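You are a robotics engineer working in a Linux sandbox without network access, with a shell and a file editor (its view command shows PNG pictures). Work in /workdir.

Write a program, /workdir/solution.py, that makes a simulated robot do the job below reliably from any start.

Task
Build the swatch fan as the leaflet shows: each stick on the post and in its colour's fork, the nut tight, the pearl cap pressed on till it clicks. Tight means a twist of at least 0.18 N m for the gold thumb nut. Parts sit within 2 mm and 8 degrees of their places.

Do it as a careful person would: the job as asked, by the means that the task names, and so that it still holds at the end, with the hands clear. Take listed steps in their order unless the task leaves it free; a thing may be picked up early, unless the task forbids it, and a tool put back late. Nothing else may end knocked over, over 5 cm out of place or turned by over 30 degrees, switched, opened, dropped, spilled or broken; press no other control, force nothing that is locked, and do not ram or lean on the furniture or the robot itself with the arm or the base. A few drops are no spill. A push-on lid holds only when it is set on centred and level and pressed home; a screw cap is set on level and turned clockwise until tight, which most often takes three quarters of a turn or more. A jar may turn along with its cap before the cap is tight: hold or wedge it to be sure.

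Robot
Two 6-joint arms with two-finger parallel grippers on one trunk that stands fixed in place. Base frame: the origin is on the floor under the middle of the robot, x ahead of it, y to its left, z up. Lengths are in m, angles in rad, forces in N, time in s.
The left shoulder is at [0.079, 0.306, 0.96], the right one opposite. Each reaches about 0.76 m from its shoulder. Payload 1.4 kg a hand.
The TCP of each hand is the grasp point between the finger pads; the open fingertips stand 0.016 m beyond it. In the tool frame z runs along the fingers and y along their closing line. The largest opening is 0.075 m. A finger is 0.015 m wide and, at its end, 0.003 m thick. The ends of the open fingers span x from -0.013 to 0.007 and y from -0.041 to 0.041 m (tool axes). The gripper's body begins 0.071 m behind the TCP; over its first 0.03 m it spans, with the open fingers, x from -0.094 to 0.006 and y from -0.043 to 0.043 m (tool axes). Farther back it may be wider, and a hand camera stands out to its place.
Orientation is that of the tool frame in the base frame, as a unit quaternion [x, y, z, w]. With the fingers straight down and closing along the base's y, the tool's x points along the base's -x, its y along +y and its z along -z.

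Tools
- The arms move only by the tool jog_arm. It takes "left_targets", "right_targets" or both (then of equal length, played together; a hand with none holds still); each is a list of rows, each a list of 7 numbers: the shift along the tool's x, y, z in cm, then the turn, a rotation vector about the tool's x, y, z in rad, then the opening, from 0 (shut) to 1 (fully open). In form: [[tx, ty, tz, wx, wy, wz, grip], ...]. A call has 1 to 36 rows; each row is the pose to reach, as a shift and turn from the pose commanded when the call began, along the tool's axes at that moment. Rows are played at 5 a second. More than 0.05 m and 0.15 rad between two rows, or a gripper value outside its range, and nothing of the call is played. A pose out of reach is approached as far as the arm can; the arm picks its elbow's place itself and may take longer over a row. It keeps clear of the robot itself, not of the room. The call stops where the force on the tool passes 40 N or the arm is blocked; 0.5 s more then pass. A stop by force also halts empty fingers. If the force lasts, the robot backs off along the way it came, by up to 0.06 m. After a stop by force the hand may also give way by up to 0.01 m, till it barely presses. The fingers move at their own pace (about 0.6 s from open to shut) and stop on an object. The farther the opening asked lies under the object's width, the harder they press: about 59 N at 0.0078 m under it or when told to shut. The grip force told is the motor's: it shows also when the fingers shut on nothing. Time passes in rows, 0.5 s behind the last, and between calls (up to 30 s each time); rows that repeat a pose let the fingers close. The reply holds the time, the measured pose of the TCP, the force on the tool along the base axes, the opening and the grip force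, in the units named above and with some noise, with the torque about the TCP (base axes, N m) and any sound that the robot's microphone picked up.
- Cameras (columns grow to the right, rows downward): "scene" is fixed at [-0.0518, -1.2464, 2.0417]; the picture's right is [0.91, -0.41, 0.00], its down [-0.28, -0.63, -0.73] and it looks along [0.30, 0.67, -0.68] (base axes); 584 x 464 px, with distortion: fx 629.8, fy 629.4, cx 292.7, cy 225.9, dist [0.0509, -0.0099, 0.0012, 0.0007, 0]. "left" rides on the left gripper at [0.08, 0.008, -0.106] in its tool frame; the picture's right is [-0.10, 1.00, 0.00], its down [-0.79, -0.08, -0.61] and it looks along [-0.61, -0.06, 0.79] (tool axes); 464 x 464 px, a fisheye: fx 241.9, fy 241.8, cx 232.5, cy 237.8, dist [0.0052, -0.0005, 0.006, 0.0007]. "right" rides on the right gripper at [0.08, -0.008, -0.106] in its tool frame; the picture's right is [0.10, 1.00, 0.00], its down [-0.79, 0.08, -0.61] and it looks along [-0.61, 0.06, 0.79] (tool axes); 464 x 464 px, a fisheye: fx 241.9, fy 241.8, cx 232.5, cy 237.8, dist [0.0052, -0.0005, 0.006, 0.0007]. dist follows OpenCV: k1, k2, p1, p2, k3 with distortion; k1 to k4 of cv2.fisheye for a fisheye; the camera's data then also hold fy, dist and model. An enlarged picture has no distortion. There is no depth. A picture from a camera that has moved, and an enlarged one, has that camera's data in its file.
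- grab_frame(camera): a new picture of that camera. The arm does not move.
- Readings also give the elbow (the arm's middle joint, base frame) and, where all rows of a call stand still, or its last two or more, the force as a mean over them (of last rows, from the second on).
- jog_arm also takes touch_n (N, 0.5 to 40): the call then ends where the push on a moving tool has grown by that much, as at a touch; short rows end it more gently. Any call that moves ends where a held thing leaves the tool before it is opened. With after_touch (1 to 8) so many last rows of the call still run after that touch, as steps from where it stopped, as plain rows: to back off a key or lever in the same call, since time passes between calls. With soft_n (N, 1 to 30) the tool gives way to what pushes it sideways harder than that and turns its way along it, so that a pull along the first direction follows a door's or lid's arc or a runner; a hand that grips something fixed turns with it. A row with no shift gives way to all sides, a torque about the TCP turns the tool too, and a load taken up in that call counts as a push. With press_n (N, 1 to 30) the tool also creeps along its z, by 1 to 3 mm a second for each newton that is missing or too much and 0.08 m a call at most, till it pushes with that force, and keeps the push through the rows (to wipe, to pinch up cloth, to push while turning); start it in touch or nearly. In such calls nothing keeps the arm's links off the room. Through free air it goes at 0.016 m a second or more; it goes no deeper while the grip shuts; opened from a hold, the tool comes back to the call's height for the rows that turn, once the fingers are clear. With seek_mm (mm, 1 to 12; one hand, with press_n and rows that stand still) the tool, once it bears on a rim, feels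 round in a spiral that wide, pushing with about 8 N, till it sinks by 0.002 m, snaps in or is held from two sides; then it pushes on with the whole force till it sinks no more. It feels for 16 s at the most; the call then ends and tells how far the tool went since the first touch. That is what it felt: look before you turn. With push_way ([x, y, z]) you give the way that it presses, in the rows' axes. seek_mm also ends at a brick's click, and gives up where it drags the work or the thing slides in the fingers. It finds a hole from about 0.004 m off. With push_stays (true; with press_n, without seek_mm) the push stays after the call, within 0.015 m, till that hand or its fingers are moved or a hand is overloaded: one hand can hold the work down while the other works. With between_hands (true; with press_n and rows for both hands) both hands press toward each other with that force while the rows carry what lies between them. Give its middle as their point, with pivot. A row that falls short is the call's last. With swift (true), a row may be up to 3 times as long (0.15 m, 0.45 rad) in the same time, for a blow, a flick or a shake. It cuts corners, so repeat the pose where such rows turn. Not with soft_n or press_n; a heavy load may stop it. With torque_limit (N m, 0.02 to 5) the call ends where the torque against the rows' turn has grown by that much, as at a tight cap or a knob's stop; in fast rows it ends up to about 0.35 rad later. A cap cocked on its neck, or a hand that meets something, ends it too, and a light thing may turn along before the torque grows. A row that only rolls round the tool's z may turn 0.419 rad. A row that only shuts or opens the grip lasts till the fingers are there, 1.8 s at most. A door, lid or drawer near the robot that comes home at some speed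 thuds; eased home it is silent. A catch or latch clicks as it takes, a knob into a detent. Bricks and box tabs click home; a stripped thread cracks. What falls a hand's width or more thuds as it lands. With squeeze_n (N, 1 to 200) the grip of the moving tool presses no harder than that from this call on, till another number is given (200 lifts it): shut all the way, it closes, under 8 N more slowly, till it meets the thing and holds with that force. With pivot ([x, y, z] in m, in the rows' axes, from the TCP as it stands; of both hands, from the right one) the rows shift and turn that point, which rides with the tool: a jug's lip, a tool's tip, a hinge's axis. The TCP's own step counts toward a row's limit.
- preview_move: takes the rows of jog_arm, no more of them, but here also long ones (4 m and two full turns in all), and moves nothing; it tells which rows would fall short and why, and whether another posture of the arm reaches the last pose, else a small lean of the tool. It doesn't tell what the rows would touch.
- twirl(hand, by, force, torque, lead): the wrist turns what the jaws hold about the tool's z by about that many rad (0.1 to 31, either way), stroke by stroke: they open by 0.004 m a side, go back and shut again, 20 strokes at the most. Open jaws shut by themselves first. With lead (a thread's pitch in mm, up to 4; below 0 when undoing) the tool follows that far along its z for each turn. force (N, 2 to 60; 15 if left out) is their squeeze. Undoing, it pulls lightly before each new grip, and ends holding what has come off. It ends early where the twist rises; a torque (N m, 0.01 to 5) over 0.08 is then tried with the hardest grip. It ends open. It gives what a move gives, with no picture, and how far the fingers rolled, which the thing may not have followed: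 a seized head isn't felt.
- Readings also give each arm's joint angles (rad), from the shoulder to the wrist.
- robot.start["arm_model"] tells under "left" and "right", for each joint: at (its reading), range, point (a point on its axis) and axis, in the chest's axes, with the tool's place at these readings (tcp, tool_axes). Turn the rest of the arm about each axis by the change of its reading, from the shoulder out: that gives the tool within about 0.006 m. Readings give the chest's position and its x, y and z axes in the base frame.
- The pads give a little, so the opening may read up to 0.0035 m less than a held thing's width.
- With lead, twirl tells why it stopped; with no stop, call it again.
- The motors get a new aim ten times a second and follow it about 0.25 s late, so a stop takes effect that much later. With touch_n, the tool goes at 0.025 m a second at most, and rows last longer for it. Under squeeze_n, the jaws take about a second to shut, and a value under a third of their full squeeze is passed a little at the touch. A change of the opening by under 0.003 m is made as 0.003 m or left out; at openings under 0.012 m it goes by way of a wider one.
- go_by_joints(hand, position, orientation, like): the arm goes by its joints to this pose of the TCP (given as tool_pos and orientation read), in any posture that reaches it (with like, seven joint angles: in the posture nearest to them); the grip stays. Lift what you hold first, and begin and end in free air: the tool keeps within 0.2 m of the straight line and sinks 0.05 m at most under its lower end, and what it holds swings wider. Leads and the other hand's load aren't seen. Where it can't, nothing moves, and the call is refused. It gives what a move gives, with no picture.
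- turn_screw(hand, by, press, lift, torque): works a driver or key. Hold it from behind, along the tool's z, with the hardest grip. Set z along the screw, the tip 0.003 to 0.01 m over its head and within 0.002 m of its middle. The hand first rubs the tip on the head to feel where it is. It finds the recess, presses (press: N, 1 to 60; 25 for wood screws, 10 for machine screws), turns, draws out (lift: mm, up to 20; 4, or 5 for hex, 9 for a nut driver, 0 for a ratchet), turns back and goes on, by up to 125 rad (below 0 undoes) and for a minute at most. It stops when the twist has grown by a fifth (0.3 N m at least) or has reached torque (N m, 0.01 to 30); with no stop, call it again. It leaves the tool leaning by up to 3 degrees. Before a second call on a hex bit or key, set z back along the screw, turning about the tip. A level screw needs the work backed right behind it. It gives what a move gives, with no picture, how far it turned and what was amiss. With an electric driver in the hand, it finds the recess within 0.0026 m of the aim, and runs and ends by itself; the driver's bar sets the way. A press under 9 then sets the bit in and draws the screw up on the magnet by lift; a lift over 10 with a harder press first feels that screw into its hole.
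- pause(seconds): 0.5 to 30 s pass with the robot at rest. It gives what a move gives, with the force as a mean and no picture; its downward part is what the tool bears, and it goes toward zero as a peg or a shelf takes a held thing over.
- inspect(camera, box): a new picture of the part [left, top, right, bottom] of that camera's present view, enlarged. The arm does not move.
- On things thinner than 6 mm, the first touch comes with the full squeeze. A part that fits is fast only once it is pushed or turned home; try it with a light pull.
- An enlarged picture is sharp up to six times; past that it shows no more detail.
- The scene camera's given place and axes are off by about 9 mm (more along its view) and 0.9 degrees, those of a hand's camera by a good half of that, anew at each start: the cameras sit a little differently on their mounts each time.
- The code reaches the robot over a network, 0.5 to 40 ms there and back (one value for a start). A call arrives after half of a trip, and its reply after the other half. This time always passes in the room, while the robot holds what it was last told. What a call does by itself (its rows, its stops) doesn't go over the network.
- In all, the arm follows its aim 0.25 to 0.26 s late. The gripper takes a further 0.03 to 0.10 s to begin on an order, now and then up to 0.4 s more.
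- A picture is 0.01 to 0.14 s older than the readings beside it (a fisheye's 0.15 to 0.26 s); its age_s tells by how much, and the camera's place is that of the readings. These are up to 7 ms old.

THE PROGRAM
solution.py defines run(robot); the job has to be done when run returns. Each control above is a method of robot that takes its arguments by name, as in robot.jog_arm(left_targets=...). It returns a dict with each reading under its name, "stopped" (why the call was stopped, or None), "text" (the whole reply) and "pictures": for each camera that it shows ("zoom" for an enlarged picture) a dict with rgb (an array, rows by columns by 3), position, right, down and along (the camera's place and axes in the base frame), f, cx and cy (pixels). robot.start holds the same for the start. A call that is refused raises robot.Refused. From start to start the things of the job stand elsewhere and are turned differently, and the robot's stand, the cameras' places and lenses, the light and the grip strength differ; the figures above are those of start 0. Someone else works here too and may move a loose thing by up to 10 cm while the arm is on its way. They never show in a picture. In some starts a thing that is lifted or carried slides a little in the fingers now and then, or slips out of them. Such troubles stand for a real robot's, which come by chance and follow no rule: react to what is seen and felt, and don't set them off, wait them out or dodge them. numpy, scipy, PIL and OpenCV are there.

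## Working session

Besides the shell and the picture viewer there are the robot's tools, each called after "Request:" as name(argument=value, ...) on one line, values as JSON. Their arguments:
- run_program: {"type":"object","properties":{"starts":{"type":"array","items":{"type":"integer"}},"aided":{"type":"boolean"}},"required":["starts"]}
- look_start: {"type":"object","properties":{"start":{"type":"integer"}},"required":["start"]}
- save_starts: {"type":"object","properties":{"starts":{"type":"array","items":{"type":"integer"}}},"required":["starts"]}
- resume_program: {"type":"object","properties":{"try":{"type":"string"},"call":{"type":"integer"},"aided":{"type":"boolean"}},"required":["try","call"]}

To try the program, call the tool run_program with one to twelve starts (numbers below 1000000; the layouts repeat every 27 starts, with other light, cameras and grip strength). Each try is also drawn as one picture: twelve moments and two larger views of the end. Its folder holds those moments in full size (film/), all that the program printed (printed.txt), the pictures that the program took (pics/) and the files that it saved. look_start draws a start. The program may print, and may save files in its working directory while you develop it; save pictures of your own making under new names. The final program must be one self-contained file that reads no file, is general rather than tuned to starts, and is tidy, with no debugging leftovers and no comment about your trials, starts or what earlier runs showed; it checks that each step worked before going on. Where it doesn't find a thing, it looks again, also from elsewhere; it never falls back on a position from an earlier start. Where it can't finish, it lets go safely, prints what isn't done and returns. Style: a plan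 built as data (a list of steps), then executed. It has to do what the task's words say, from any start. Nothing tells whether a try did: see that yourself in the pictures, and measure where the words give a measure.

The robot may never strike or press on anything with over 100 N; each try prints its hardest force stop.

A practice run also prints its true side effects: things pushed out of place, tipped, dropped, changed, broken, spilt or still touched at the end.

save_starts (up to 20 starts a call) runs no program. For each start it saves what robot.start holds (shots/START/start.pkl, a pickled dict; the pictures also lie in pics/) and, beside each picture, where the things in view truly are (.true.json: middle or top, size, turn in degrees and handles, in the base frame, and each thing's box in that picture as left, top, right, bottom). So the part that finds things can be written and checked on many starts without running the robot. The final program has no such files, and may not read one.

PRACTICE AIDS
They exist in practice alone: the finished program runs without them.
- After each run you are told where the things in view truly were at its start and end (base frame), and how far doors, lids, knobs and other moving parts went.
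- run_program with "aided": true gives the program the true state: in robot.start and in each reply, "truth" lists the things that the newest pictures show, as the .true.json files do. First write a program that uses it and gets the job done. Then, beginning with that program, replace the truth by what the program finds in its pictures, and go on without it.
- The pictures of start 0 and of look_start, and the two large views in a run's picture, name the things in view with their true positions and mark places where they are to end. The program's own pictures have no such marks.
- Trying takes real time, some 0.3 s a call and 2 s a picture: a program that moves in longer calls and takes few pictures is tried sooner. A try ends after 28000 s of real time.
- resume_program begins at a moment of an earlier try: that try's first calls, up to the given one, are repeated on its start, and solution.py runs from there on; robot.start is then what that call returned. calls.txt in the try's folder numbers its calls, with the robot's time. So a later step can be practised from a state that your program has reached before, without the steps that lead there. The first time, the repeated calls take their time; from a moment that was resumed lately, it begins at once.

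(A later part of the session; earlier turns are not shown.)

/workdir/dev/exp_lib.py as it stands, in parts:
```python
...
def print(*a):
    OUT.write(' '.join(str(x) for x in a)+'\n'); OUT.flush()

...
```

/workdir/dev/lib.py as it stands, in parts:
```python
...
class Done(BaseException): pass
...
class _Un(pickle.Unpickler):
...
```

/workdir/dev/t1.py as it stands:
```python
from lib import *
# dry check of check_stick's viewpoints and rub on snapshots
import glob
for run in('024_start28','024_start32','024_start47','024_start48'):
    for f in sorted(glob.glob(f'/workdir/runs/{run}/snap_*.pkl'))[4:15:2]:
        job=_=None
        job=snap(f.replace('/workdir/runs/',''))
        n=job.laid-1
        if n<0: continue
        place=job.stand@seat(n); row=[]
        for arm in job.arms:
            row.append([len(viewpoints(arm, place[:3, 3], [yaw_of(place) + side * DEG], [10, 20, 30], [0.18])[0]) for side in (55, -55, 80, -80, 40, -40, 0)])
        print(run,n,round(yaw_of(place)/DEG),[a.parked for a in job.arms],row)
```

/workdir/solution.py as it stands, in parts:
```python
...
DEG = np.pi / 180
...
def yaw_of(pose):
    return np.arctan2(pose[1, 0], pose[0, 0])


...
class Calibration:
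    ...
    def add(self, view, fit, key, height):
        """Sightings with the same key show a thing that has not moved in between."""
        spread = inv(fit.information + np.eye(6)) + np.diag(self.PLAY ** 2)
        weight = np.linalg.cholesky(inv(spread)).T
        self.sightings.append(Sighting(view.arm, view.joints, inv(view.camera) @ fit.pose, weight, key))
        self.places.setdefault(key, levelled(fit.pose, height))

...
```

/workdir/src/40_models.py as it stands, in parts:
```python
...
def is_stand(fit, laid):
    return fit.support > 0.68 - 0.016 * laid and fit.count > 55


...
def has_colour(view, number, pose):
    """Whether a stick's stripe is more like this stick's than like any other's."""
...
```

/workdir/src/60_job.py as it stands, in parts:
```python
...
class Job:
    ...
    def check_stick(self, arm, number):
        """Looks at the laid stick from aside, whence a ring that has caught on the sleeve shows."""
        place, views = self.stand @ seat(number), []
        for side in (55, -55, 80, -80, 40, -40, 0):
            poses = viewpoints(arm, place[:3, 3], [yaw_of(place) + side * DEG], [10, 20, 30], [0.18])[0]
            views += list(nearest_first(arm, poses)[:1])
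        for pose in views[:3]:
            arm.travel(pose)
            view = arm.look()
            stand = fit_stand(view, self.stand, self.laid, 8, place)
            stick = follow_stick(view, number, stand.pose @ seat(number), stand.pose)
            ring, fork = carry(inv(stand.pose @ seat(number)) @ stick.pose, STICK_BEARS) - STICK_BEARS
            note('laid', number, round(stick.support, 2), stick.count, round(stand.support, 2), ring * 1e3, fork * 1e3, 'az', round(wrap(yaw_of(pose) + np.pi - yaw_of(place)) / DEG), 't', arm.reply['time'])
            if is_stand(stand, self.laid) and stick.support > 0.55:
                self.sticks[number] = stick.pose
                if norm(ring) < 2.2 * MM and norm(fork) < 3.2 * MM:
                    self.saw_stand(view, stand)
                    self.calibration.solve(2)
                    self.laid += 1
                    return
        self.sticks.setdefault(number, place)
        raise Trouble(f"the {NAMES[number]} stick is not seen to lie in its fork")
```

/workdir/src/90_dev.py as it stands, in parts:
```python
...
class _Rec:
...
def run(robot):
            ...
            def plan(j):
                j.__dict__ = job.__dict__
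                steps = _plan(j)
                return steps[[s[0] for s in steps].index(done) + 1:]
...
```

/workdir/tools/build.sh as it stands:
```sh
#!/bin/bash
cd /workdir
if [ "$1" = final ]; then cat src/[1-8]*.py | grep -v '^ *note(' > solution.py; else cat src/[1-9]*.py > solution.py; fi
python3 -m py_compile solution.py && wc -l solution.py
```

```bash
cd /workdir; python3 - <<'E'
from tools.ed import sub
sub('60_job.py',[('''[yaw_of(place) + side * DEG], [10, 20, 30], [0.18])[0]''','''[yaw_of(place) + side * DEG], [10, 20, 30, 40], [0.18, 0.2, 0.23])[0]'''),
('for pose in views[:3]:','for pose in (views + [arm.aimed])[:3]:')])
E
sed -i 's/\[10, 20, 30\], \[0.18\]/[10,20,30,40],[.18,.2,.23]/' dev/t1.py; tools/build.sh; cd dev; python3 t1.py | grep -E "(32|48) [13] "; cd ..; ls dev/resume.txt dev/hook.py 2>&1; python3 - <<'E'
import ast,builtins,sys
src=open('/workdir/solution.py').read(); t=ast.parse(src)
defined=set(dir(builtins))
for n in ast.walk(t):
    if isinstance(n,(ast.FunctionDef,ast.ClassDef)): defined.add(n.name)
    if isinstance(n,ast.Name) and isinstance(n.ctx,ast.Store): defined.add(n.id)
    if isinstance(n,ast.arg): defined.add(n.arg)
    if isinstance(n,(ast.Import,ast.ImportFrom)): defined|={(a.asname or a.name).split('.')[0] for a in n.names}
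    if isinstance(n,ast.ExceptHandler) and n.name: defined.add(n.name)
print({n.id for n in ast.walk(t) if isinstance(n,ast.Name)}-defined)
import symtable
def walk(s):
    for c in s.get_children():
        for y in c.get_symbols():
            if y.is_global() and y.get_name() not in top and not hasattr(builtins,y.get_name()): print('undefined',c.get_name(),y.get_name())
        walk(c)
st=symtable.symtable(src,'s','exec'); top={y.get_name() for y in st.get_symbols()}; walk(st)
E
```

```text
2203 solution.py
024_start32 1 45 [True, False] [[0, 6, 0, 6, 0, 6, 6], [8, 6, 7, 6, 8, 6, 6]]
024_start32 3 1 [True, False] [[4, 9, 0, 11, 10, 9, 9], [9, 1, 11, 1, 9, 8, 9]]
024_start48 1 -8 [True, False] [[5, 8, 2, 8, 8, 7, 6], [8, 6, 8, 0, 8, 8, 8]]
024_start48 3 -52 [True, False] [[8, 9, 9, 9, 7, 9, 8], [8, 0, 8, 0, 8, 0, 8]]
ls: cannot access 'dev/hook.py': No such file or directory
dev/resume.txt
set()
```

```bash
cd /workdir/dev; export OMP_NUM_THREADS=1 OPENBLAS_NUM_THREADS=1; cat > smoke.py <<'E'
"""smoke.py RUN: runs the present code on a recorded run's pictures, leniently, to flush out coding errors."""
from lib import *
import lib,traceback
class Lenient(Replay):
    def __getattr__(s,name):
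        def call(**kw):
            pic=name in('grab_frame','inspect')
            if pic:
                j=next((k for k in range(s.i+1,len(s.log)) if s.log[k][0] in('grab_frame','inspect')),None)
                if j is None: raise Done('end')
                s.i=j; return s.log[j][2]
            if s.i+1<len(s.log) and s.log[s.i+1][0] not in('grab_frame','inspect'): s.i+=1
            j=s.i
            while s.log[j][0] in('grab_frame','inspect') or 'refused' in s.log[j][2]: j-=1
            return s.log[j][2]
        return call
R=Lenient(sys.argv[1]); n=[0]
def nt(*a):
    if a[0]=='DONE': print(R.i,a[1])
    elif a[0] in('TROUBLE','laid','  on post'):
        print(R.i,*a); n[0]+=a[0]=='TROUBLE'
        if n[0]>6: raise Done('troubles')
lib.note=nt
try: lib.run(R)
except Done as e: print('done',e)
E
(python3 smoke.py 024_start28 > /tmp/s1.txt 2>&1 &  python3 smoke.py 024_start47 > /tmp/s2.txt 2>&1; wait); cut -c1-170 /tmp/s1.txt | tail -40; cut -c1-170 /tmp/s2.txt | tail -12
```

```text
8 find the fingertips
38 calibrate the arms
38 find the sticks
57 bring the stand within reach
84 laid 0 0.73 56 0.95 [-0.36 -0.19 -0.02] [-0.36  -0.237  0.067] az -55 t 155.3
84 lay the red stick
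Traceback (most recent call last):
  File "/workdir/dev/smoke.py", line 24, in <module>
    try: lib.run(R)
         ~~~~~~~^^^
  File "all", line 2137, in run
  File "all", line 2125, in attempt
  File "all", line 1599, in lay_stick
  File "all", line 1547, in pick_stick
  File "all", line 373, in look
KeyError: 'left'
Traceback (most recent call last):
  File "/workdir/dev/smoke.py", line 24, in <module>
    try: lib.run(R)
         ~~~~~~~^^^
  File "all", line 2137, in run
  File "all", line 2125, in attempt
  File "all", line 1463, in face_stand
  File "all", line 1415, in seek_stick
  File "all", line 1413, in pictures
  File "all", line 1300, in survey
  File "all", line 373, in look
KeyError: 'left'
```

```bash
cd /workdir/dev; export OMP_NUM_THREADS=1 OPENBLAS_NUM_THREADS=1; sed -i "s/if s.log\[k\]\[0\] in('grab_frame','inspect')),None)/if s.log[k][0]==name and s.log[k][1]['camera']==kw['camera']),None)/" smoke.py; cat >> smoke.py <<'E'
E
cat > smoke2.py <<'E'
from lib import *
import lib,traceback
src=open('smoke.py').read().split("R=Lenient")[0]; exec(src)
run=sys.argv[1]
for f in sorted(glob.glob(f'/workdir/runs/{run}/snap_*.pkl'))[3:]:
    job,done,start,base,_=lib._Un(open(f,'rb')).load(); R=Lenient(run); R.i=base; job.robot=R
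    for a in job.arms: a.robot=R
    steps=plan(job); k=[s[0] for s in steps].index(done)+1
    if k>=len(steps): break
    def nt(*a):
        if a[0] in('laid','  on post'): print('   ',R.i,*a)
    lib.note=nt
    for again in (False,True)[:1+(k>15)]:
        job.again=again; R.i=base
        try: steps[k][1](*steps[k][2:]); print(steps[k][0],'ok')
        except (Done,Trouble) as e: print(steps[k][0],repr(e))
        except Exception: traceback.print_exc()
E
(python3 smoke2.py 024_start28 > /tmp/s1.txt 2>&1 &  python3 smoke2.py 024_start48 > /tmp/s2.txt 2>&1; wait); cut -c1-170 /tmp/s1.txt | tail -50; cut -c1-170 /tmp/s2.txt | tail -32
```

```text
lay the orange stick Done('end')
lay the yellow stick Trouble('the yellow stick is not seen in the hand')
lay the green stick Done('end')
lay the teal stick Done('end')
turn the stand ok
lay the blue stick Done('end')
    277 laid 6 0.69 54 0.88 [ 0.588 -0.536  0.253] [ 0.586 -0.967  0.695] az 55 t 448.8
lay the purple stick ok
lay the pink stick Trouble('the pink stick is not seen in the hand')
    370 laid 8 0.73 63 0.8 [-0.258 -0.147 -0.004] [-0.259  0.193  0.017] az 55 t 552.7
lay the white stick ok
    367 laid 9 0.72 55 0.78 [ 0.33  -0.205  0.025] [ 0.323 -1.309  0.089] az 55 t 579.2
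lay the black stick ok
look over the table ok
    436   on post hub cover 0.9334987362777549 height 43.76834561785192 [-0.272  0.384 43.689] 0.7744229492462567
put on the hub cover ok
    377   on post hub cover 0.0 height 44.00000000000004 [ 0.  0. 44.] 0.0
put on the hub cover Done('end')
    475   on post thumb nut 0.8573129068389841 height 56.19077509633803 [-0.685 -0.42  57.198] 0.21875996340350137
put on the thumb nut ok
    439   on post thumb nut 0.0 height 52.0 [ 0.  0. 52.] 0.0
put on the thumb nut Done('end')
    478   on post thumb nut 0.8910229792172789 height 56.28533399987485 [-0.601 -0.33  57.155] 0.18397349674479985
    553   on post thumb nut 0.8239567796256052 height 51.93101282914976 [ 0.332  0.525 51.15 ] 0.6225917808384602
tighten the thumb nut ok
    478   on post thumb nut 0.8910235200726689 height 56.28603746703604 [-0.601 -0.329 57.155] 0.1835741490499079
    553   on post thumb nut 0.8285960941490391 height 51.93012695812511 [ 0.333  0.525 51.148] 0.6206720287295102
tighten the thumb nut ok
    606   on post pearl cap 1.0 height 66.9908580251194 [-0.871 -0.42  68.066] 0.09847450845262537
press on the pearl cap ok
    556   on post pearl cap 0.0 height 67.00000000000006 [ 0.  0. 67.] 0.0
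press on the pearl cap Done('end')
    180 laid 2 0.54 45 0.84 [ 0.846 -0.145 -0.022] [ 0.844 -0.645 -0.032] az 80 t 294.0
lay the yellow stick Trouble('the yellow stick is not seen to lie in its fork')
lay the green stick Done('end')
lay the teal stick Done('end')
turn the stand ok
    243 laid 5 0.74 64 0.92 [ 0.028 -0.213  0.031] [0.027 0.308 0.086] az 55 t 397.1
lay the blue stick ok
    270 laid 6 0.78 41 0.84 [0.186 0.448 0.058] [ 0.178 -0.79   0.108] az 55 t 438.9
lay the purple stick ok
    303 laid 7 0.73 64 0.84 [ 0.622 -0.192  0.008] [0.62  0.351 0.108] az 55 t 486.0
lay the pink stick ok
lay the white stick Trouble('the right arm does not reach there')
lay the black stick Trouble('the black stick is not seen in the hand')
look over the table ok
    397   on post hub cover 0.8677060311314483 height 46.09656603309675 [-0.001 -0.182 46.258] 1.180746473400828
put on the hub cover ok
    363   on post hub cover 0.0 height 44.00000000000004 [ 0.  0. 44.] 0.0
put on the hub cover Done('end')
    449   on post thumb nut 0.8583342212136003 height 56.493379639423424 [-0.221  0.216 56.552] 0.01943294324133255
put on the thumb nut ok
    400   on post thumb nut 0.0 height 52.0 [ 0.  0. 52.] 0.0
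put on the thumb nut Done('end')
    452   on post thumb nut 0.8403990024937656 height 56.651079530257114 [ 0.672  1.012 55.157] 0.5068041133417378
    528   on post thumb nut 0.835935585340484 height 53.79398011566123 [ 0.497  0.777 52.64 ] 0.36672358809346195
tighten the thumb nut Trouble('the thumb nut has not come down on the cover')
    452   on post thumb nut 0.8653366583541148 height 56.652312989127715 [ 0.676  1.013 55.154] 0.5070001355573499
    528   on post thumb nut 0.8359357208957268 height 53.79412063293949 [ 0.498  0.777 52.639] 0.36677895918454495
tighten the thumb nut Trouble('the thumb nut has not come down on the cover')
    566   on post pearl cap 0.9869342645009359 height 67.46457699490693 [-0.794 -0.237 68.381] 0.08221259174591222
press on the pearl cap ok
    531   on post pearl cap 0.0 height 66.99999999999994 [ 0.  0. 67.] 0.0
press on the pearl cap Done('end')
```

```bash
cd /workdir; python3 - <<'E'
from tools.ed import sub
sub('60_job.py',[("if is_stand(stand, self.laid) and stick.support > 0.55:","if is_stand(stand, self.laid) and stick.support > 0.55 and has_colour(view, number, stick.pose):"),
("round(stand.support, 2), ring * 1e3,","round(stand.support, 2), has_colour(view, number, stick.pose), ring * 1e3,")])
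E
tools/build.sh
```

```text
2203 solution.py
```

Request:
run_program(starts=[54,56,58,60,61,63,69,71,72,73,76,77], aided=true)

```text
start 54: the program ran to its end; ended at 949 s after 567 calls; force stops 0; side effects: none; picture: runs/025_start54/film.png
truly, at the start (base frame, m): swatch fan stand middle [0.516, -0.105, 0.778], turned 12.0 degrees; red swatch stick middle [0.53, 0.141, 0.762], turned -84.0 degrees; orange swatch stick middle [0.55, -0.352, 0.762], turned -88.0 degrees; yellow swatch stick middle [0.522, 0.221, 0.762], turned -84.0 degrees; green swatch stick middle [0.549, -0.312, 0.762], turned -88.0 degrees; teal swatch stick middle [0.534, 0.102, 0.762], turned -84.0 degrees; blue swatch stick middle [0.553, -0.432, 0.762], turned -88.0 degrees; purple swatch stick middle [0.518, 0.261, 0.762], turned -84.0 degrees; pink swatch stick middle [0.552, -0.392, 0.762], turned -88.0 degrees; white swatch stick middle [0.548, -0.272, 0.762], turned -88.0 degrees; black swatch stick middle [0.526, 0.181, 0.762], turned -84.0 degrees; hub cover middle [0.543, -0.4, 0.752], turned 86.0 degrees; gold thumb nut middle [0.445, -0.337, 0.754], turned 62.0 degrees; pearl cap middle [0.457, -0.415, 0.757], turned -88.0 degrees; door lever middle [0.089, 0.572, 1.021], turned to -0.0 degrees (shut 0.0, open 40.0); stick board middle [0.534, 0.182, 0.75], turned -84.0 degrees
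truly, at the end (base frame, m): swatch fan stand middle [0.404, -0.04, 0.778], turned -77.0 degrees; red swatch stick middle [0.383, 0.014, 0.764], turned 21.0 degrees; orange swatch stick middle [0.404, 0.018, 0.766], turned 0.0 degrees; yellow swatch stick middle [0.425, 0.014, 0.768], turned -22.0 degrees; green swatch stick middle [0.443, 0.002, 0.77], turned -44.0 degrees; teal swatch stick middle [0.456, -0.016, 0.772], turned -67.0 degrees; blue swatch stick middle [0.461, -0.038, 0.774], turned -88.0 degrees; purple swatch stick middle [0.457, -0.06, 0.776], turned -111.0 degrees; pink swatch stick middle [0.446, -0.078, 0.778], turned -132.0 degrees; white swatch stick middle [0.429, -0.091, 0.78], turned -154.0 degrees; black swatch stick middle [0.407, -0.096, 0.782], turned -176.0 degrees; hub cover middle [0.542, -0.399, 0.752], turned 86.0 degrees; gold thumb nut middle [0.445, -0.337, 0.754], turned 62.0 degrees; pearl cap middle [0.457, -0.415, 0.757], turned -88.0 degrees; door lever middle [0.089, 0.572, 1.021], turned to -0.0 degrees (shut 0.0, open 40.0); nut and stick board middle [0.533, -0.353, 0.75], turned -88.0 degrees
truly, parts that move: door lever turns from 0 (shut) to 40 (open) degrees: -0 at the start, -0 to -0 on the way, -0 at the end
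TROUBLE the orange stick does not go down into its fork
TROUBLE the blue stick is not seen to lie in its fork
TROUBLE the right arm does not reach there
TROUBLE the right arm does not reach there
TROUBLE the right arm does not reach there
TROUBLE the right arm does not reach there
Stopped because the right arm does not reach there. Not done: put on the hub cover; put on the thumb nut; tighten the thumb nut; press on the pearl cap.

start 56: the program ran to its end; ended at 990 s after 569 calls; force stops 0; side effects: none; picture: runs/025_start56/film.png
truly, at the start (base frame, m): swatch fan stand middle [0.472, 0.044, 0.778], turned -161.0 degrees; red swatch stick middle [0.485, 0.269, 0.762], turned -96.0 degrees; orange swatch stick middle [0.526, -0.241, 0.762], turned -77.0 degrees; yellow swatch stick middle [0.493, 0.348, 0.762], turned -96.0 degrees; green swatch stick middle [0.517, -0.202, 0.762], turned -77.0 degrees; teal swatch stick middle [0.481, 0.229, 0.762], turned -96.0 degrees; blue swatch stick middle [0.544, -0.319, 0.762], turned -77.0 degrees; purple swatch stick middle [0.498, 0.388, 0.762], turned -96.0 degrees; pink swatch stick middle [0.535, -0.28, 0.762], turned -77.0 degrees; white swatch stick middle [0.508, -0.163, 0.762], turned -77.0 degrees; black swatch stick middle [0.489, 0.309, 0.762], turned -96.0 degrees; hub cover middle [0.447, -0.175, 0.752], turned -63.0 degrees; gold thumb nut middle [0.433, -0.263, 0.754], turned -77.0 degrees; pearl cap middle [0.447, -0.321, 0.757], turned -77.0 degrees; stick board middle [0.497, 0.308, 0.75], turned -96.0 degrees; black powder jar middle [0.596, -0.49, 0.761], turned -90.0 degrees
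truly, at the end (base frame, m): swatch fan stand middle [0.398, 0.0, 0.778], turned -74.0 degrees; red swatch stick middle [0.373, 0.052, 0.764], turned 25.0 degrees; orange swatch stick middle [0.394, 0.057, 0.766], turned 4.0 degrees; yellow swatch stick middle [0.416, 0.054, 0.768], turned -19.0 degrees; green swatch stick middle [0.434, 0.043, 0.77], turned -41.0 degrees; teal swatch stick middle [0.448, 0.026, 0.772], turned -63.0 degrees; blue swatch stick middle [0.455, 0.006, 0.774], turned -84.0 degrees; purple swatch stick middle [0.453, -0.017, 0.776], turned -107.0 degrees; pink swatch stick middle [0.442, -0.035, 0.778], turned -128.0 degrees; white swatch stick middle [0.426, -0.049, 0.78], turned -150.0 degrees; black swatch stick middle [0.404, -0.057, 0.782], turned -173.0 degrees; hub cover middle [0.398, -0.001, 0.788], turned -36.0 degrees; gold thumb nut middle [0.398, 0.0, 0.798], turned -40.0 degrees; pearl cap middle [0.398, 0.0, 0.816], turned 61.0 degrees; stick board middle [0.497, 0.308, 0.75], turned -96.0 degrees; door lever middle [0.088, 0.672, 1.021], turned to -0.0 degrees (shut 0.0, open 40.0)
truly, parts that move: door lever turns from 0 (shut) to 40 (open) degrees: -0 at the start, -0 to -0 on the way, -0 at the end

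start 58: the program ran to its end; ended at 664 s after 375 calls; force stops 0; side effects: none; picture: runs/025_start58/film.png
truly, at the start (base frame, m): swatch fan stand middle [0.477, 0.146, 0.778], turned 73.0 degrees; red swatch stick middle [0.516, 0.37, 0.762], turned -85.0 degrees; orange swatch stick middle [0.577, -0.193, 0.762], turned -107.0 degrees; yellow swatch stick middle [0.509, 0.45, 0.762], turned -85.0 degrees; green swatch stick middle [0.589, -0.155, 0.762], turned -107.0 degrees; teal swatch stick middle [0.52, 0.331, 0.762], turned -85.0 degrees; blue swatch stick middle [0.553, -0.27, 0.762], turned -107.0 degrees; purple swatch stick middle [0.505, 0.49, 0.762], turned -85.0 degrees; pink swatch stick middle [0.565, -0.231, 0.762], turned -107.0 degrees; white swatch stick middle [0.601, -0.117, 0.762], turned -107.0 degrees; black swatch stick middle [0.513, 0.41, 0.762], turned -85.0 degrees; hub cover middle [0.565, -0.221, 0.752], turned 143.0 degrees; gold thumb nut middle [0.473, -0.148, 0.754], turned -88.0 degrees; pearl cap middle [0.407, -0.202, 0.749], turned -9.0 degrees; purple powder jar middle [0.596, -0.455, 0.761], turned -90.0 degrees; black powder jar middle [0.596, -0.39, 0.761], turned -90.0 degrees
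truly, at the end (base frame, m): swatch fan stand middle [0.398, 0.029, 0.778], turned -174.0 degrees; red swatch stick middle [0.454, 0.044, 0.764], turned -75.0 degrees; orange swatch stick middle [0.455, 0.022, 0.766], turned -97.0 degrees; yellow swatch stick middle [0.449, 0.001, 0.768], turned -119.0 degrees; green swatch stick middle [0.435, -0.015, 0.77], turned -141.0 degrees; teal swatch stick middle [0.415, -0.025, 0.772], turned -164.0 degrees; blue swatch stick middle [0.553, -0.27, 0.762], turned -107.0 degrees; purple swatch stick middle [0.505, 0.49, 0.762], turned -85.0 degrees; pink swatch stick middle [0.565, -0.231, 0.762], turned -107.0 degrees; white swatch stick middle [0.601, -0.117, 0.762], turned -107.0 degrees; black swatch stick middle [0.513, 0.41, 0.762], turned -85.0 degrees; hub cover middle [0.566, -0.22, 0.752], turned 143.0 degrees; gold thumb nut middle [0.473, -0.148, 0.754], turned -88.0 degrees; pearl cap middle [0.407, -0.202, 0.749], turned -9.0 degrees; stick board middle [0.521, 0.411, 0.75], turned -85.0 degrees; black powder jar middle [0.596, -0.39, 0.761], turned -90.0 degrees
truly, parts that move: door lever turns from 0 (shut) to 40 (open) degrees: -0 at the start, -0 to -0 on the way, -0 at the end
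TROUBLE the teal stick is not seen to lie in its fork
TROUBLE the teal stick is not seen to lie in its fork
TROUBLE the teal stick is not seen to lie in its fork
TROUBLE the teal stick is not seen to lie in its fork
Stopped because the teal stick is not seen to lie in its fork. Not done: lay the teal stick; turn the stand; lay the blue stick; lay the purple stick; lay the pink stick; lay the white stick; lay the black stick; look over the table; put on the hub cover; put on the thumb nut; tighten the thumb nut; press on the pearl cap.

start 60: the program ran to its end; ended at 1047 s after 603 calls; force stops 0; side effects: none; picture: runs/025_start60/film.png
truly, at the start (base frame, m): swatch fan stand middle [0.412, -0.019, 0.778], turned -104.0 degrees; red swatch stick middle [0.442, 0.196, 0.762], turned -91.0 degrees; orange swatch stick middle [0.469, -0.268, 0.762], turned -92.0 degrees; yellow swatch stick middle [0.443, 0.276, 0.762], turned -91.0 degrees; green swatch stick middle [0.47, -0.228, 0.762], turned -92.0 degrees; teal swatch stick middle [0.442, 0.156, 0.762], turned -91.0 degrees; blue swatch stick middle [0.466, -0.347, 0.762], turned -92.0 degrees; purple swatch stick middle [0.444, 0.316, 0.762], turned -91.0 degrees; pink swatch stick middle [0.467, -0.307, 0.762], turned -92.0 degrees; white swatch stick middle [0.471, -0.188, 0.762], turned -92.0 degrees; black swatch stick middle [0.443, 0.236, 0.762], turned -91.0 degrees; hub cover middle [0.376, -0.204, 0.752], turned -92.0 degrees; gold thumb nut middle [0.374, -0.264, 0.754], turned -92.0 degrees; pearl cap middle [0.372, -0.324, 0.757], turned -92.0 degrees; nut and stick board middle [0.452, -0.267, 0.75], turned -92.0 degrees; stick board middle [0.451, 0.236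, 0.75], turned -91.0 degrees
truly, at the end (base frame, m): swatch fan stand middle [0.384, -0.012, 0.778], turned -74.0 degrees; red swatch stick middle [0.36, 0.04, 0.764], turned 25.0 degrees; orange swatch stick middle [0.38, 0.045, 0.766], turned 4.0 degrees; yellow swatch stick middle [0.403, 0.042, 0.768], turned -19.0 degrees; green swatch stick middle [0.421, 0.032, 0.77], turned -40.0 degrees; teal swatch stick middle [0.435, 0.014, 0.772], turned -63.0 degrees; blue swatch stick middle [0.441, -0.007, 0.774], turned -84.0 degrees; purple swatch stick middle [0.439, -0.029, 0.776], turned -107.0 degrees; pink swatch stick middle [0.429, -0.048, 0.778], turned -128.0 degrees; white swatch stick middle [0.413, -0.062, 0.78], turned -150.0 degrees; black swatch stick middle [0.391, -0.069, 0.782], turned -173.0 degrees; hub cover middle [0.385, -0.012, 0.788], turned -77.0 degrees; gold thumb nut middle [0.384, -0.012, 0.798], turned -54.0 degrees; pearl cap middle [0.384, -0.012, 0.816], turned 42.0 degrees; nut and stick board middle [0.452, -0.269, 0.75], turned -91.0 degrees; stick board middle [0.451, 0.236, 0.75], turned -91.0 degrees
TROUBLE the right arm was stopped: stopped in row 1 (right hand): the held thing left the tool; the commanded pose is now the measured one

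start 61: the program ran to its end; ended at 1117 s after 637 calls; force stops 0; side effects: none; picture: runs/025_start61/film.png
truly, at the start (base frame, m): swatch fan stand middle [0.454, 0.045, 0.778], turned -5.0 degrees; red swatch stick middle [0.447, 0.296, 0.762], turned -82.0 degrees; orange swatch stick middle [0.49, -0.185, 0.762], turned -89.0 degrees; yellow swatch stick middle [0.437, 0.376, 0.762], turned -82.0 degrees; green swatch stick middle [0.49, -0.145, 0.762], turned -89.0 degrees; teal swatch stick middle [0.453, 0.257, 0.762], turned -82.0 degrees; blue swatch stick middle [0.491, -0.265, 0.762], turned -89.0 degrees; purple swatch stick middle [0.431, 0.415, 0.762], turned -82.0 degrees; pink swatch stick middle [0.491, -0.225, 0.762], turned -89.0 degrees; white swatch stick middle [0.49, -0.105, 0.762], turned -89.0 degrees; black swatch stick middle [0.442, 0.336, 0.762], turned -82.0 degrees; hub cover middle [0.432, -0.14, 0.752], turned 109.0 degrees; gold thumb nut middle [0.395, -0.186, 0.754], turned -89.0 degrees; pearl cap middle [0.332, -0.246, 0.749], turned 65.0 degrees; nut and stick board middle [0.473, -0.186, 0.75], turned -89.0 degrees; stick board middle [0.45, 0.337, 0.75], turned -82.0 degrees
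truly, at the end (base frame, m): swatch fan stand middle [0.38, 0.047, 0.778], turned -67.0 degrees; red swatch stick middle [0.349, 0.096, 0.764], turned 32.0 degrees; orange swatch stick middle [0.37, 0.104, 0.766], turned 10.0 degrees; yellow swatch stick middle [0.393, 0.103, 0.768], turned -13.0 degrees; green swatch stick middle [0.412, 0.095, 0.77], turned -34.0 degrees; teal swatch stick middle [0.428, 0.079, 0.772], turned -56.0 degrees; blue swatch stick middle [0.436, 0.059, 0.774], turned -78.0 degrees; purple swatch stick middle [0.436, 0.037, 0.776], turned -100.0 degrees; pink swatch stick middle [0.428, 0.017, 0.778], turned -122.0 degrees; white swatch stick middle [0.414, 0.001, 0.78], turned -144.0 degrees; black swatch stick middle [0.394, -0.009, 0.782], turned -166.0 degrees; hub cover middle [0.38, 0.047, 0.788], turned 91.0 degrees; gold thumb nut middle [0.38, 0.047, 0.798], turned -99.0 degrees; pearl cap middle [0.38, 0.047, 0.816], turned 84.0 degrees; stick board middle [0.45, 0.337, 0.75], turned -82.0 degrees; black powder jar middle [0.546, -0.44, 0.761], turned -90.0 degrees
TROUBLE the yellow stick is not seen to lie in its fork
TROUBLE the black stick is not seen to lie in its fork

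start 63: the program ran to its end; ended at 219 s after 104 calls; force stops 0; side effects: none; picture: runs/025_start63/film.png
truly, at the start (base frame, m): swatch fan stand middle [0.482, -0.008, 0.778], turned 68.0 degrees; red swatch stick middle [0.556, 0.224, 0.762], turned -81.0 degrees; orange swatch stick middle [0.552, -0.301, 0.762], turned -94.0 degrees; yellow swatch stick middle [0.544, 0.303, 0.762], turned -81.0 degrees; green swatch stick middle [0.555, -0.261, 0.762], turned -94.0 degrees; teal swatch stick middle [0.562, 0.184, 0.762], turned -81.0 degrees; blue swatch stick middle [0.546, -0.38, 0.762], turned -94.0 degrees; purple swatch stick middle [0.538, 0.342, 0.762], turned -81.0 degrees; pink swatch stick middle [0.549, -0.34, 0.762], turned -94.0 degrees; white swatch stick middle [0.558, -0.221, 0.762], turned -94.0 degrees; black swatch stick middle [0.55, 0.263, 0.762], turned -81.0 degrees; hub cover middle [0.528, -0.388, 0.752], turned 75.0 degrees; gold thumb nut middle [0.436, -0.311, 0.754], turned -131.0 degrees; pearl cap middle [0.429, -0.381, 0.757], turned 83.0 degrees; stick board middle [0.558, 0.264, 0.75], turned -81.0 degrees; black powder jar middle [0.596, -0.54, 0.761], turned -90.0 degrees
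truly, at the end (base frame, m): swatch fan stand middle [0.465, -0.007, 0.778], turned 68.0 degrees; red swatch stick middle [0.556, 0.224, 0.762], turned -81.0 degrees; orange swatch stick middle [0.552, -0.301, 0.762], turned -94.0 degrees; yellow swatch stick middle [0.544, 0.303, 0.762], turned -81.0 degrees; green swatch stick middle [0.555, -0.261, 0.762], turned -94.0 degrees; teal swatch stick middle [0.562, 0.184, 0.762], turned -81.0 degrees; blue swatch stick middle [0.546, -0.38, 0.762], turned -94.0 degrees; purple swatch stick middle [0.538, 0.342, 0.762], turned -81.0 degrees; pink swatch stick middle [0.549, -0.34, 0.762], turned -94.0 degrees; white swatch stick middle [0.558, -0.221, 0.762], turned -94.0 degrees; black swatch stick middle [0.55, 0.263, 0.762], turned -81.0 degrees; hub cover middle [0.528, -0.388, 0.752], turned 75.0 degrees; gold thumb nut middle [0.436, -0.311, 0.754], turned -131.0 degrees; pearl cap middle [0.429, -0.381, 0.757], turned 83.0 degrees; nut and stick board middle [0.535, -0.299, 0.75], turned -94.0 degrees; stick board middle [0.558, 0.264, 0.75], turned -81.0 degrees
truly, parts that move: door lever turns from 0 (shut) to 40 (open) degrees: -0 at the start, -0 to -0 on the way, -0 at the end
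TROUBLE the left arm does not reach there
TROUBLE the left arm does not reach there
TROUBLE the left arm does not reach there
TROUBLE the left arm does not reach there
Stopped because the left arm does not reach there. Not done: bring the stand within reach; lay the red stick; lay the orange stick; lay the yellow stick; lay the green stick; lay the teal stick; turn the stand; lay the blue stick; lay the purple stick; lay the pink stick; lay the white stick; lay the black stick; look over the table; put on the hub cover; put on the thumb nut; tighten the thumb nut; press on the pearl cap.

start 69: the program ran to its end; ended at 1075 s after 613 calls; force stops 0; side effects: none; picture: runs/025_start69/film.png
truly, at the start (base frame, m): swatch fan stand middle [0.479, 0.114, 0.778], turned -100.0 degrees; red swatch stick middle [0.511, 0.321, 0.762], turned -92.0 degrees; orange swatch stick middle [0.508, -0.251, 0.762], turned -118.0 degrees; yellow swatch stick middle [0.513, 0.401, 0.762], turned -92.0 degrees; green swatch stick middle [0.527, -0.216, 0.762], turned -118.0 degrees; teal swatch stick middle [0.509, 0.281, 0.762], turned -92.0 degrees; blue swatch stick middle [0.471, -0.322, 0.762], turned -118.0 degrees; purple swatch stick middle [0.515, 0.441, 0.762], turned -92.0 degrees; pink swatch stick middle [0.489, -0.287, 0.762], turned -118.0 degrees; white swatch stick middle [0.545, -0.18, 0.762], turned -118.0 degrees; black swatch stick middle [0.512, 0.361, 0.762], turned -92.0 degrees; hub cover middle [0.564, -0.182, 0.752], turned 122.0 degrees; gold thumb nut middle [0.433, -0.189, 0.754], turned 148.0 degrees; pearl cap middle [0.434, -0.089, 0.749], turned 8.0 degrees; door lever middle [0.089, 0.722, 1.021], turned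 to -0.0 degrees (shut 0.0, open 40.0); stick board middle [0.52, 0.36, 0.75], turned -92.0 degrees
truly, at the end (base frame, m): swatch fan stand middle [0.401, 0.041, 0.778], turned -12.0 degrees; red swatch stick middle [0.344, 0.044, 0.764], turned 87.0 degrees; orange swatch stick middle [0.349, 0.065, 0.766], turned 66.0 degrees; yellow swatch stick middle [0.362, 0.083, 0.768], turned 43.0 degrees; green swatch stick middle [0.38, 0.094, 0.77], turned 21.0 degrees; teal swatch stick middle [0.402, 0.098, 0.772], turned -1.0 degrees; blue swatch stick middle [0.424, 0.093, 0.774], turned -23.0 degrees; purple swatch stick middle [0.442, 0.081, 0.776], turned -45.0 degrees; pink swatch stick middle [0.454, 0.063, 0.778], turned -67.0 degrees; white swatch stick middle [0.459, 0.042, 0.78], turned -89.0 degrees; black swatch stick middle [0.455, 0.02, 0.782], turned -111.0 degrees; hub cover middle [0.401, 0.041, 0.788], turned -45.0 degrees; gold thumb nut middle [0.401, 0.041, 0.798], turned 148.0 degrees; pearl cap middle [0.401, 0.041, 0.816], turned -145.0 degrees; stick board middle [0.52, 0.36, 0.75], turned -92.0 degrees; nut and stick board middle [0.493, -0.243, 0.75], turned -118.0 degrees
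truly, parts that move: door lever turns from 0 (shut) to 40 (open) degrees: -0 at the start, -0 to -0 on the way, -0 at the end
TROUBLE the yellow stick is not seen to lie in its fork

start 71: the program ran to its end; ended at 1023 s after 588 calls; force stops 0; side effects: none; picture: runs/025_start71/film.png
truly, at the start (base frame, m): swatch fan stand middle [0.466, 0.033, 0.778], turned -91.0 degrees; red swatch stick middle [0.489, 0.264, 0.762], turned -100.0 degrees; orange swatch stick middle [0.564, -0.256, 0.762], turned -92.0 degrees; yellow swatch stick middle [0.503, 0.343, 0.762], turned -100.0 degrees; green swatch stick middle [0.566, -0.216, 0.762], turned -92.0 degrees; teal swatch stick middle [0.482, 0.225, 0.762], turned -100.0 degrees; blue swatch stick middle [0.561, -0.336, 0.762], turned -92.0 degrees; purple swatch stick middle [0.51, 0.382, 0.762], turned -100.0 degrees; pink swatch stick middle [0.563, -0.296, 0.762], turned -92.0 degrees; white swatch stick middle [0.568, -0.176, 0.762], turned -92.0 degrees; black swatch stick middle [0.496, 0.304, 0.762], turned -100.0 degrees; hub cover middle [0.408, -0.137, 0.744], turned -72.0 degrees; gold thumb nut middle [0.403, -0.352, 0.746], turned 78.0 degrees; pearl cap middle [0.467, -0.312, 0.757], turned -92.0 degrees; stick board middle [0.503, 0.302, 0.75], turned -100.0 degrees; swatch fan leaflet middle [0.732, 0.152, 0.873], turned -88.0 degrees
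truly, at the end (base frame, m): swatch fan stand middle [0.397, 0.01, 0.778], turned -70.0 degrees; red swatch stick middle [0.369, 0.06, 0.764], turned 29.0 degrees; orange swatch stick middle [0.39, 0.067, 0.766], turned 8.0 degrees; yellow swatch stick middle [0.411, 0.065, 0.768], turned -15.0 degrees; green swatch stick middle [0.431, 0.056, 0.77], turned -36.0 degrees; teal swatch stick middle [0.447, 0.039, 0.772], turned -59.0 degrees; blue swatch stick middle [0.454, 0.019, 0.774], turned -80.0 degrees; purple swatch stick middle [0.453, -0.003, 0.776], turned -103.0 degrees; pink swatch stick middle [0.445, -0.022, 0.778], turned -124.0 degrees; white swatch stick middle [0.429, -0.037, 0.78], turned -146.0 degrees; black swatch stick middle [0.409, -0.046, 0.782], turned -168.0 degrees; hub cover middle [0.398, 0.01, 0.788], turned -94.0 degrees; gold thumb nut middle [0.397, 0.01, 0.798], turned -127.0 degrees; pearl cap middle [0.397, 0.01, 0.816], turned 40.0 degrees; door lever middle [0.088, 0.672, 1.021], turned to -0.0 degrees (shut 0.0, open 40.0); stick board middle [0.503, 0.302, 0.75], turned -100.0 degrees
truly, parts that move: door lever turns from 0 (shut) to 40 (open) degrees: -0 at the start, -0 to -0 on the way, -0 at the end

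start 72: the program ran to its end; ended at 958 s after 609 calls; force stops 0; side effects: none; picture: runs/025_start72/film.png
truly, at the start (base frame, m): swatch fan stand middle [0.464, -0.059, 0.778], turned 85.0 degrees; red swatch stick middle [0.432, 0.162, 0.762], turned -117.0 degrees; orange swatch stick middle [0.519, -0.345, 0.762], turned -104.0 degrees; yellow swatch stick middle [0.468, 0.233, 0.762], turned -117.0 degrees; green swatch stick middle [0.529, -0.306, 0.762], turned -104.0 degrees; teal swatch stick middle [0.415, 0.126, 0.762], turned -117.0 degrees; blue swatch stick middle [0.5, -0.423, 0.762], turned -104.0 degrees; purple swatch stick middle [0.486, 0.269, 0.762], turned -117.0 degrees; pink swatch stick middle [0.509, -0.384, 0.762], turned -104.0 degrees; white swatch stick middle [0.538, -0.267, 0.762], turned -104.0 degrees; black swatch stick middle [0.45, 0.198, 0.762], turned -117.0 degrees; hub cover middle [0.358, -0.257, 0.744], turned -159.0 degrees; gold thumb nut middle [0.427, -0.322, 0.754], turned -104.0 degrees; pearl cap middle [0.404, -0.403, 0.757], turned -127.0 degrees; stick board middle [0.458, 0.194, 0.75], turned -117.0 degrees; nut and stick board middle [0.502, -0.341, 0.75], turned -104.0 degrees
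truly, at the end (base frame, m): swatch fan stand middle [0.381, -0.028, 0.778], turned -72.0 degrees; red swatch stick middle [0.355, 0.023, 0.764], turned 27.0 degrees; orange swatch stick middle [0.375, 0.029, 0.766], turned 6.0 degrees; yellow swatch stick middle [0.398, 0.027, 0.768], turned -17.0 degrees; green swatch stick middle [0.416, 0.016, 0.77], turned -39.0 degrees; teal swatch stick middle [0.431, 0.0, 0.772], turned -61.0 degrees; blue swatch stick middle [0.438, -0.021, 0.774], turned -83.0 degrees; purple swatch stick middle [0.436, -0.043, 0.776], turned -105.0 degrees; pink swatch stick middle [0.427, -0.062, 0.778], turned -127.0 degrees; white swatch stick middle [0.41, -0.076, 0.78], turned -149.0 degrees; black swatch stick middle [0.39, -0.085, 0.782], turned -171.0 degrees; hub cover middle [0.286, -0.274, 0.744], turned -159.0 degrees; gold thumb nut middle [0.427, -0.322, 0.754], turned -104.0 degrees; pearl cap middle [0.404, -0.403, 0.757], turned -127.0 degrees; stick board middle [0.458, 0.194, 0.75], turned -117.0 degrees; nut and stick board middle [0.502, -0.341, 0.75], turned -104.0 degrees
truly, parts that move: door lever turns from 0 (shut) to 40 (open) degrees: -0 at the start, -0 to -0 on the way, -0 at the end
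TROUBLE the green stick is not seen to lie in its fork
TROUBLE it cannot be made out how the hub cover lies
TROUBLE the hub cover could not be picked up
TROUBLE the stand is not where it was
TROUBLE the stand is not where it was
Stopped because the stand is not where it was. Not done: put on the hub cover; put on the thumb nut; tighten the thumb nut; press on the pearl cap.

start 73: the program ran to its end; ended at 606 s after 326 calls; force stops 0; side effects: none; picture: runs/025_start73/film.png
truly, at the start (base frame, m): swatch fan stand middle [0.506, 0.078, 0.778], turned 71.0 degrees; red swatch stick middle [0.492, 0.321, 0.762], turned -95.0 degrees; orange swatch stick middle [0.506, -0.24, 0.762], turned -91.0 degrees; yellow swatch stick middle [0.499, 0.401, 0.762], turned -95.0 degrees; green swatch stick middle [0.506, -0.2, 0.762], turned -91.0 degrees; teal swatch stick middle [0.489, 0.281, 0.762], turned -95.0 degrees; blue swatch stick middle [0.504, -0.32, 0.762], turned -91.0 degrees; purple swatch stick middle [0.502, 0.441, 0.762], turned -95.0 degrees; pink swatch stick middle [0.505, -0.28, 0.762], turned -91.0 degrees; white swatch stick middle [0.507, -0.16, 0.762], turned -91.0 degrees; black swatch stick middle [0.495, 0.361, 0.762], turned -95.0 degrees; hub cover middle [0.496, -0.167, 0.752], turned -9.0 degrees; gold thumb nut middle [0.411, -0.238, 0.754], turned -91.0 degrees; pearl cap middle [0.462, -0.093, 0.749], turned -176.0 degrees; stick board middle [0.503, 0.361, 0.75], turned -95.0 degrees; nut and stick board middle [0.489, -0.239, 0.75], turned -91.0 degrees
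truly, at the end (base frame, m): swatch fan stand middle [0.404, 0.035, 0.778], turned 180.0 degrees; red swatch stick middle [0.461, 0.043, 0.764], turned -82.0 degrees; orange swatch stick middle [0.46, 0.023, 0.766], turned -103.0 degrees; yellow swatch stick middle [0.451, 0.002, 0.768], turned -126.0 degrees; green swatch stick middle [0.435, -0.012, 0.77], turned -147.0 degrees; teal swatch stick middle [0.414, -0.021, 0.772], turned -170.0 degrees; blue swatch stick middle [0.504, -0.32, 0.762], turned -91.0 degrees; purple swatch stick middle [0.502, 0.441, 0.762], turned -95.0 degrees; pink swatch stick middle [0.505, -0.28, 0.762], turned -91.0 degrees; white swatch stick middle [0.507, -0.16, 0.762], turned -91.0 degrees; black swatch stick middle [0.495, 0.361, 0.762], turned -95.0 degrees; hub cover middle [0.496, -0.167, 0.752], turned -9.0 degrees; gold thumb nut middle [0.411, -0.238, 0.754], turned -91.0 degrees; pearl cap middle [0.462, -0.093, 0.749], turned -176.0 degrees; stick board middle [0.503, 0.361, 0.75], turned -95.0 degrees; nut and stick board middle [0.489, -0.239, 0.75], turned -91.0 degrees
truly, parts that move: door lever turns from 0 (shut) to 40 (open) degrees: -0 at the start, -0 to -0 on the way, -0 at the end
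TROUBLE the teal stick is not seen to lie in its fork
TROUBLE the teal stick could not be picked up
TROUBLE the teal stick could not be picked up
TROUBLE the teal stick could not be picked up
Stopped because the teal stick could not be picked up. Not done: lay the teal stick; turn the stand; lay the blue stick; lay the purple stick; lay the pink stick; lay the white stick; lay the black stick; look over the table; put on the hub cover; put on the thumb nut; tighten the thumb nut; press on the pearl cap.

start 76: the program ran to its end; ended at 1054 s after 598 calls; force stops 0; side effects: none; picture: runs/025_start76/film.png
truly, at the start (base frame, m): swatch fan stand middle [0.514, 0.112, 0.778], turned -80.0 degrees; red swatch stick middle [0.478, 0.312, 0.762], turned -95.0 degrees; orange swatch stick middle [0.514, -0.217, 0.762], turned -89.0 degrees; yellow swatch stick middle [0.485, 0.392, 0.762], turned -95.0 degrees; green swatch stick middle [0.514, -0.177, 0.762], turned -89.0 degrees; teal swatch stick middle [0.475, 0.272, 0.762], turned -95.0 degrees; blue swatch stick middle [0.515, -0.297, 0.762], turned -89.0 degrees; purple swatch stick middle [0.488, 0.431, 0.762], turned -95.0 degrees; pink swatch stick middle [0.514, -0.257, 0.762], turned -89.0 degrees; white swatch stick middle [0.513, -0.137, 0.762], turned -89.0 degrees; black swatch stick middle [0.482, 0.352, 0.762], turned -95.0 degrees; hub cover middle [0.539, -0.086, 0.744], turned -1.0 degrees; gold thumb nut middle [0.417, -0.251, 0.754], turned -115.0 degrees; pearl cap middle [0.45, -0.088, 0.749], turned 73.0 degrees; stick board middle [0.49, 0.351, 0.75], turned -95.0 degrees; purple powder jar middle [0.596, -0.505, 0.761], turned -90.0 degrees
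truly, at the end (base frame, m): swatch fan stand middle [0.399, 0.05, 0.778], turned -19.0 degrees; red swatch stick middle [0.343, 0.06, 0.764], turned 80.0 degrees; orange swatch stick middle [0.351, 0.081, 0.766], turned 58.0 degrees; yellow swatch stick middle [0.366, 0.097, 0.768], turned 36.0 degrees; green swatch stick middle [0.385, 0.105, 0.77], turned 14.0 degrees; teal swatch stick middle [0.407, 0.107, 0.772], turned -8.0 degrees; blue swatch stick middle [0.428, 0.1, 0.774], turned -30.0 degrees; purple swatch stick middle [0.445, 0.086, 0.776], turned -52.0 degrees; pink swatch stick middle [0.455, 0.066, 0.778], turned -74.0 degrees; white swatch stick middle [0.457, 0.045, 0.78], turned -95.0 degrees; black swatch stick middle [0.45, 0.024, 0.782], turned -118.0 degrees; hub cover middle [0.399, 0.051, 0.788], turned 51.0 degrees; gold thumb nut middle [0.399, 0.05, 0.798], turned 165.0 degrees; pearl cap middle [0.399, 0.05, 0.816], turned 108.0 degrees; stick board middle [0.49, 0.351, 0.75], turned -95.0 degrees; nut and stick board middle [0.497, -0.217, 0.75], turned -90.0 degrees
truly, parts that move: door lever turns from 0 (shut) to 40 (open) degrees: -0 at the start, -0 to -0 on the way, -0 at the end

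start 77: the program ran to its end; ended at 963 s after 547 calls; force stops 0; side effects: none; picture: runs/025_start77/film.png
truly, at the start (base frame, m): swatch fan stand middle [0.467, -0.007, 0.778], turned 5.0 degrees; red swatch stick middle [0.455, 0.259, 0.762], turned -102.0 degrees; orange swatch stick middle [0.539, -0.262, 0.762], turned -98.0 degrees; yellow swatch stick middle [0.472, 0.337, 0.762], turned -102.0 degrees; green swatch stick middle [0.544, -0.222, 0.762], turned -98.0 degrees; teal swatch stick middle [0.447, 0.22, 0.762], turned -102.0 degrees; blue swatch stick middle [0.528, -0.341, 0.762], turned -98.0 degrees; purple swatch stick middle [0.48, 0.377, 0.762], turned -102.0 degrees; pink swatch stick middle [0.533, -0.302, 0.762], turned -98.0 degrees; white swatch stick middle [0.549, -0.183, 0.762], turned -98.0 degrees; black swatch stick middle [0.464, 0.298, 0.762], turned -102.0 degrees; hub cover middle [0.479, -0.163, 0.752], turned 158.0 degrees; gold thumb nut middle [0.444, -0.249, 0.754], turned -98.0 degrees; pearl cap middle [0.436, -0.309, 0.757], turned -98.0 degrees; nut and stick board middle [0.522, -0.26, 0.75], turned -98.0 degrees; stick board middle [0.471, 0.297, 0.75], turned -102.0 degrees
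truly, at the end (base frame, m): swatch fan stand middle [0.394, 0.0, 0.778], turned -74.0 degrees; red swatch stick middle [0.369, 0.052, 0.764], turned 25.0 degrees; orange swatch stick middle [0.39, 0.058, 0.766], turned 4.0 degrees; yellow swatch stick middle [0.413, 0.055, 0.768], turned -19.0 degrees; green swatch stick middle [0.431, 0.044, 0.77], turned -40.0 degrees; teal swatch stick middle [0.445, 0.027, 0.772], turned -63.0 degrees; blue swatch stick middle [0.451, 0.006, 0.774], turned -84.0 degrees; purple swatch stick middle [0.449, -0.016, 0.776], turned -107.0 degrees; pink swatch stick middle [0.439, -0.036, 0.778], turned -129.0 degrees; white swatch stick middle [0.422, -0.049, 0.78], turned -150.0 degrees; black swatch stick middle [0.402, -0.056, 0.782], turned -173.0 degrees; hub cover middle [0.394, 0.0, 0.788], turned -166.0 degrees; gold thumb nut middle [0.394, 0.0, 0.798], turned -46.0 degrees; pearl cap middle [0.394, 0.0, 0.816], turned -139.0 degrees; stick board middle [0.471, 0.297, 0.75], turned -102.0 degrees; black powder jar middle [0.546, -0.49, 0.761], turned -90.0 degrees
truly, parts that move: door lever turns from 0 (shut) to 40 (open) degrees: -0 at the start, -0 to -0 on the way, -0 at the end
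```

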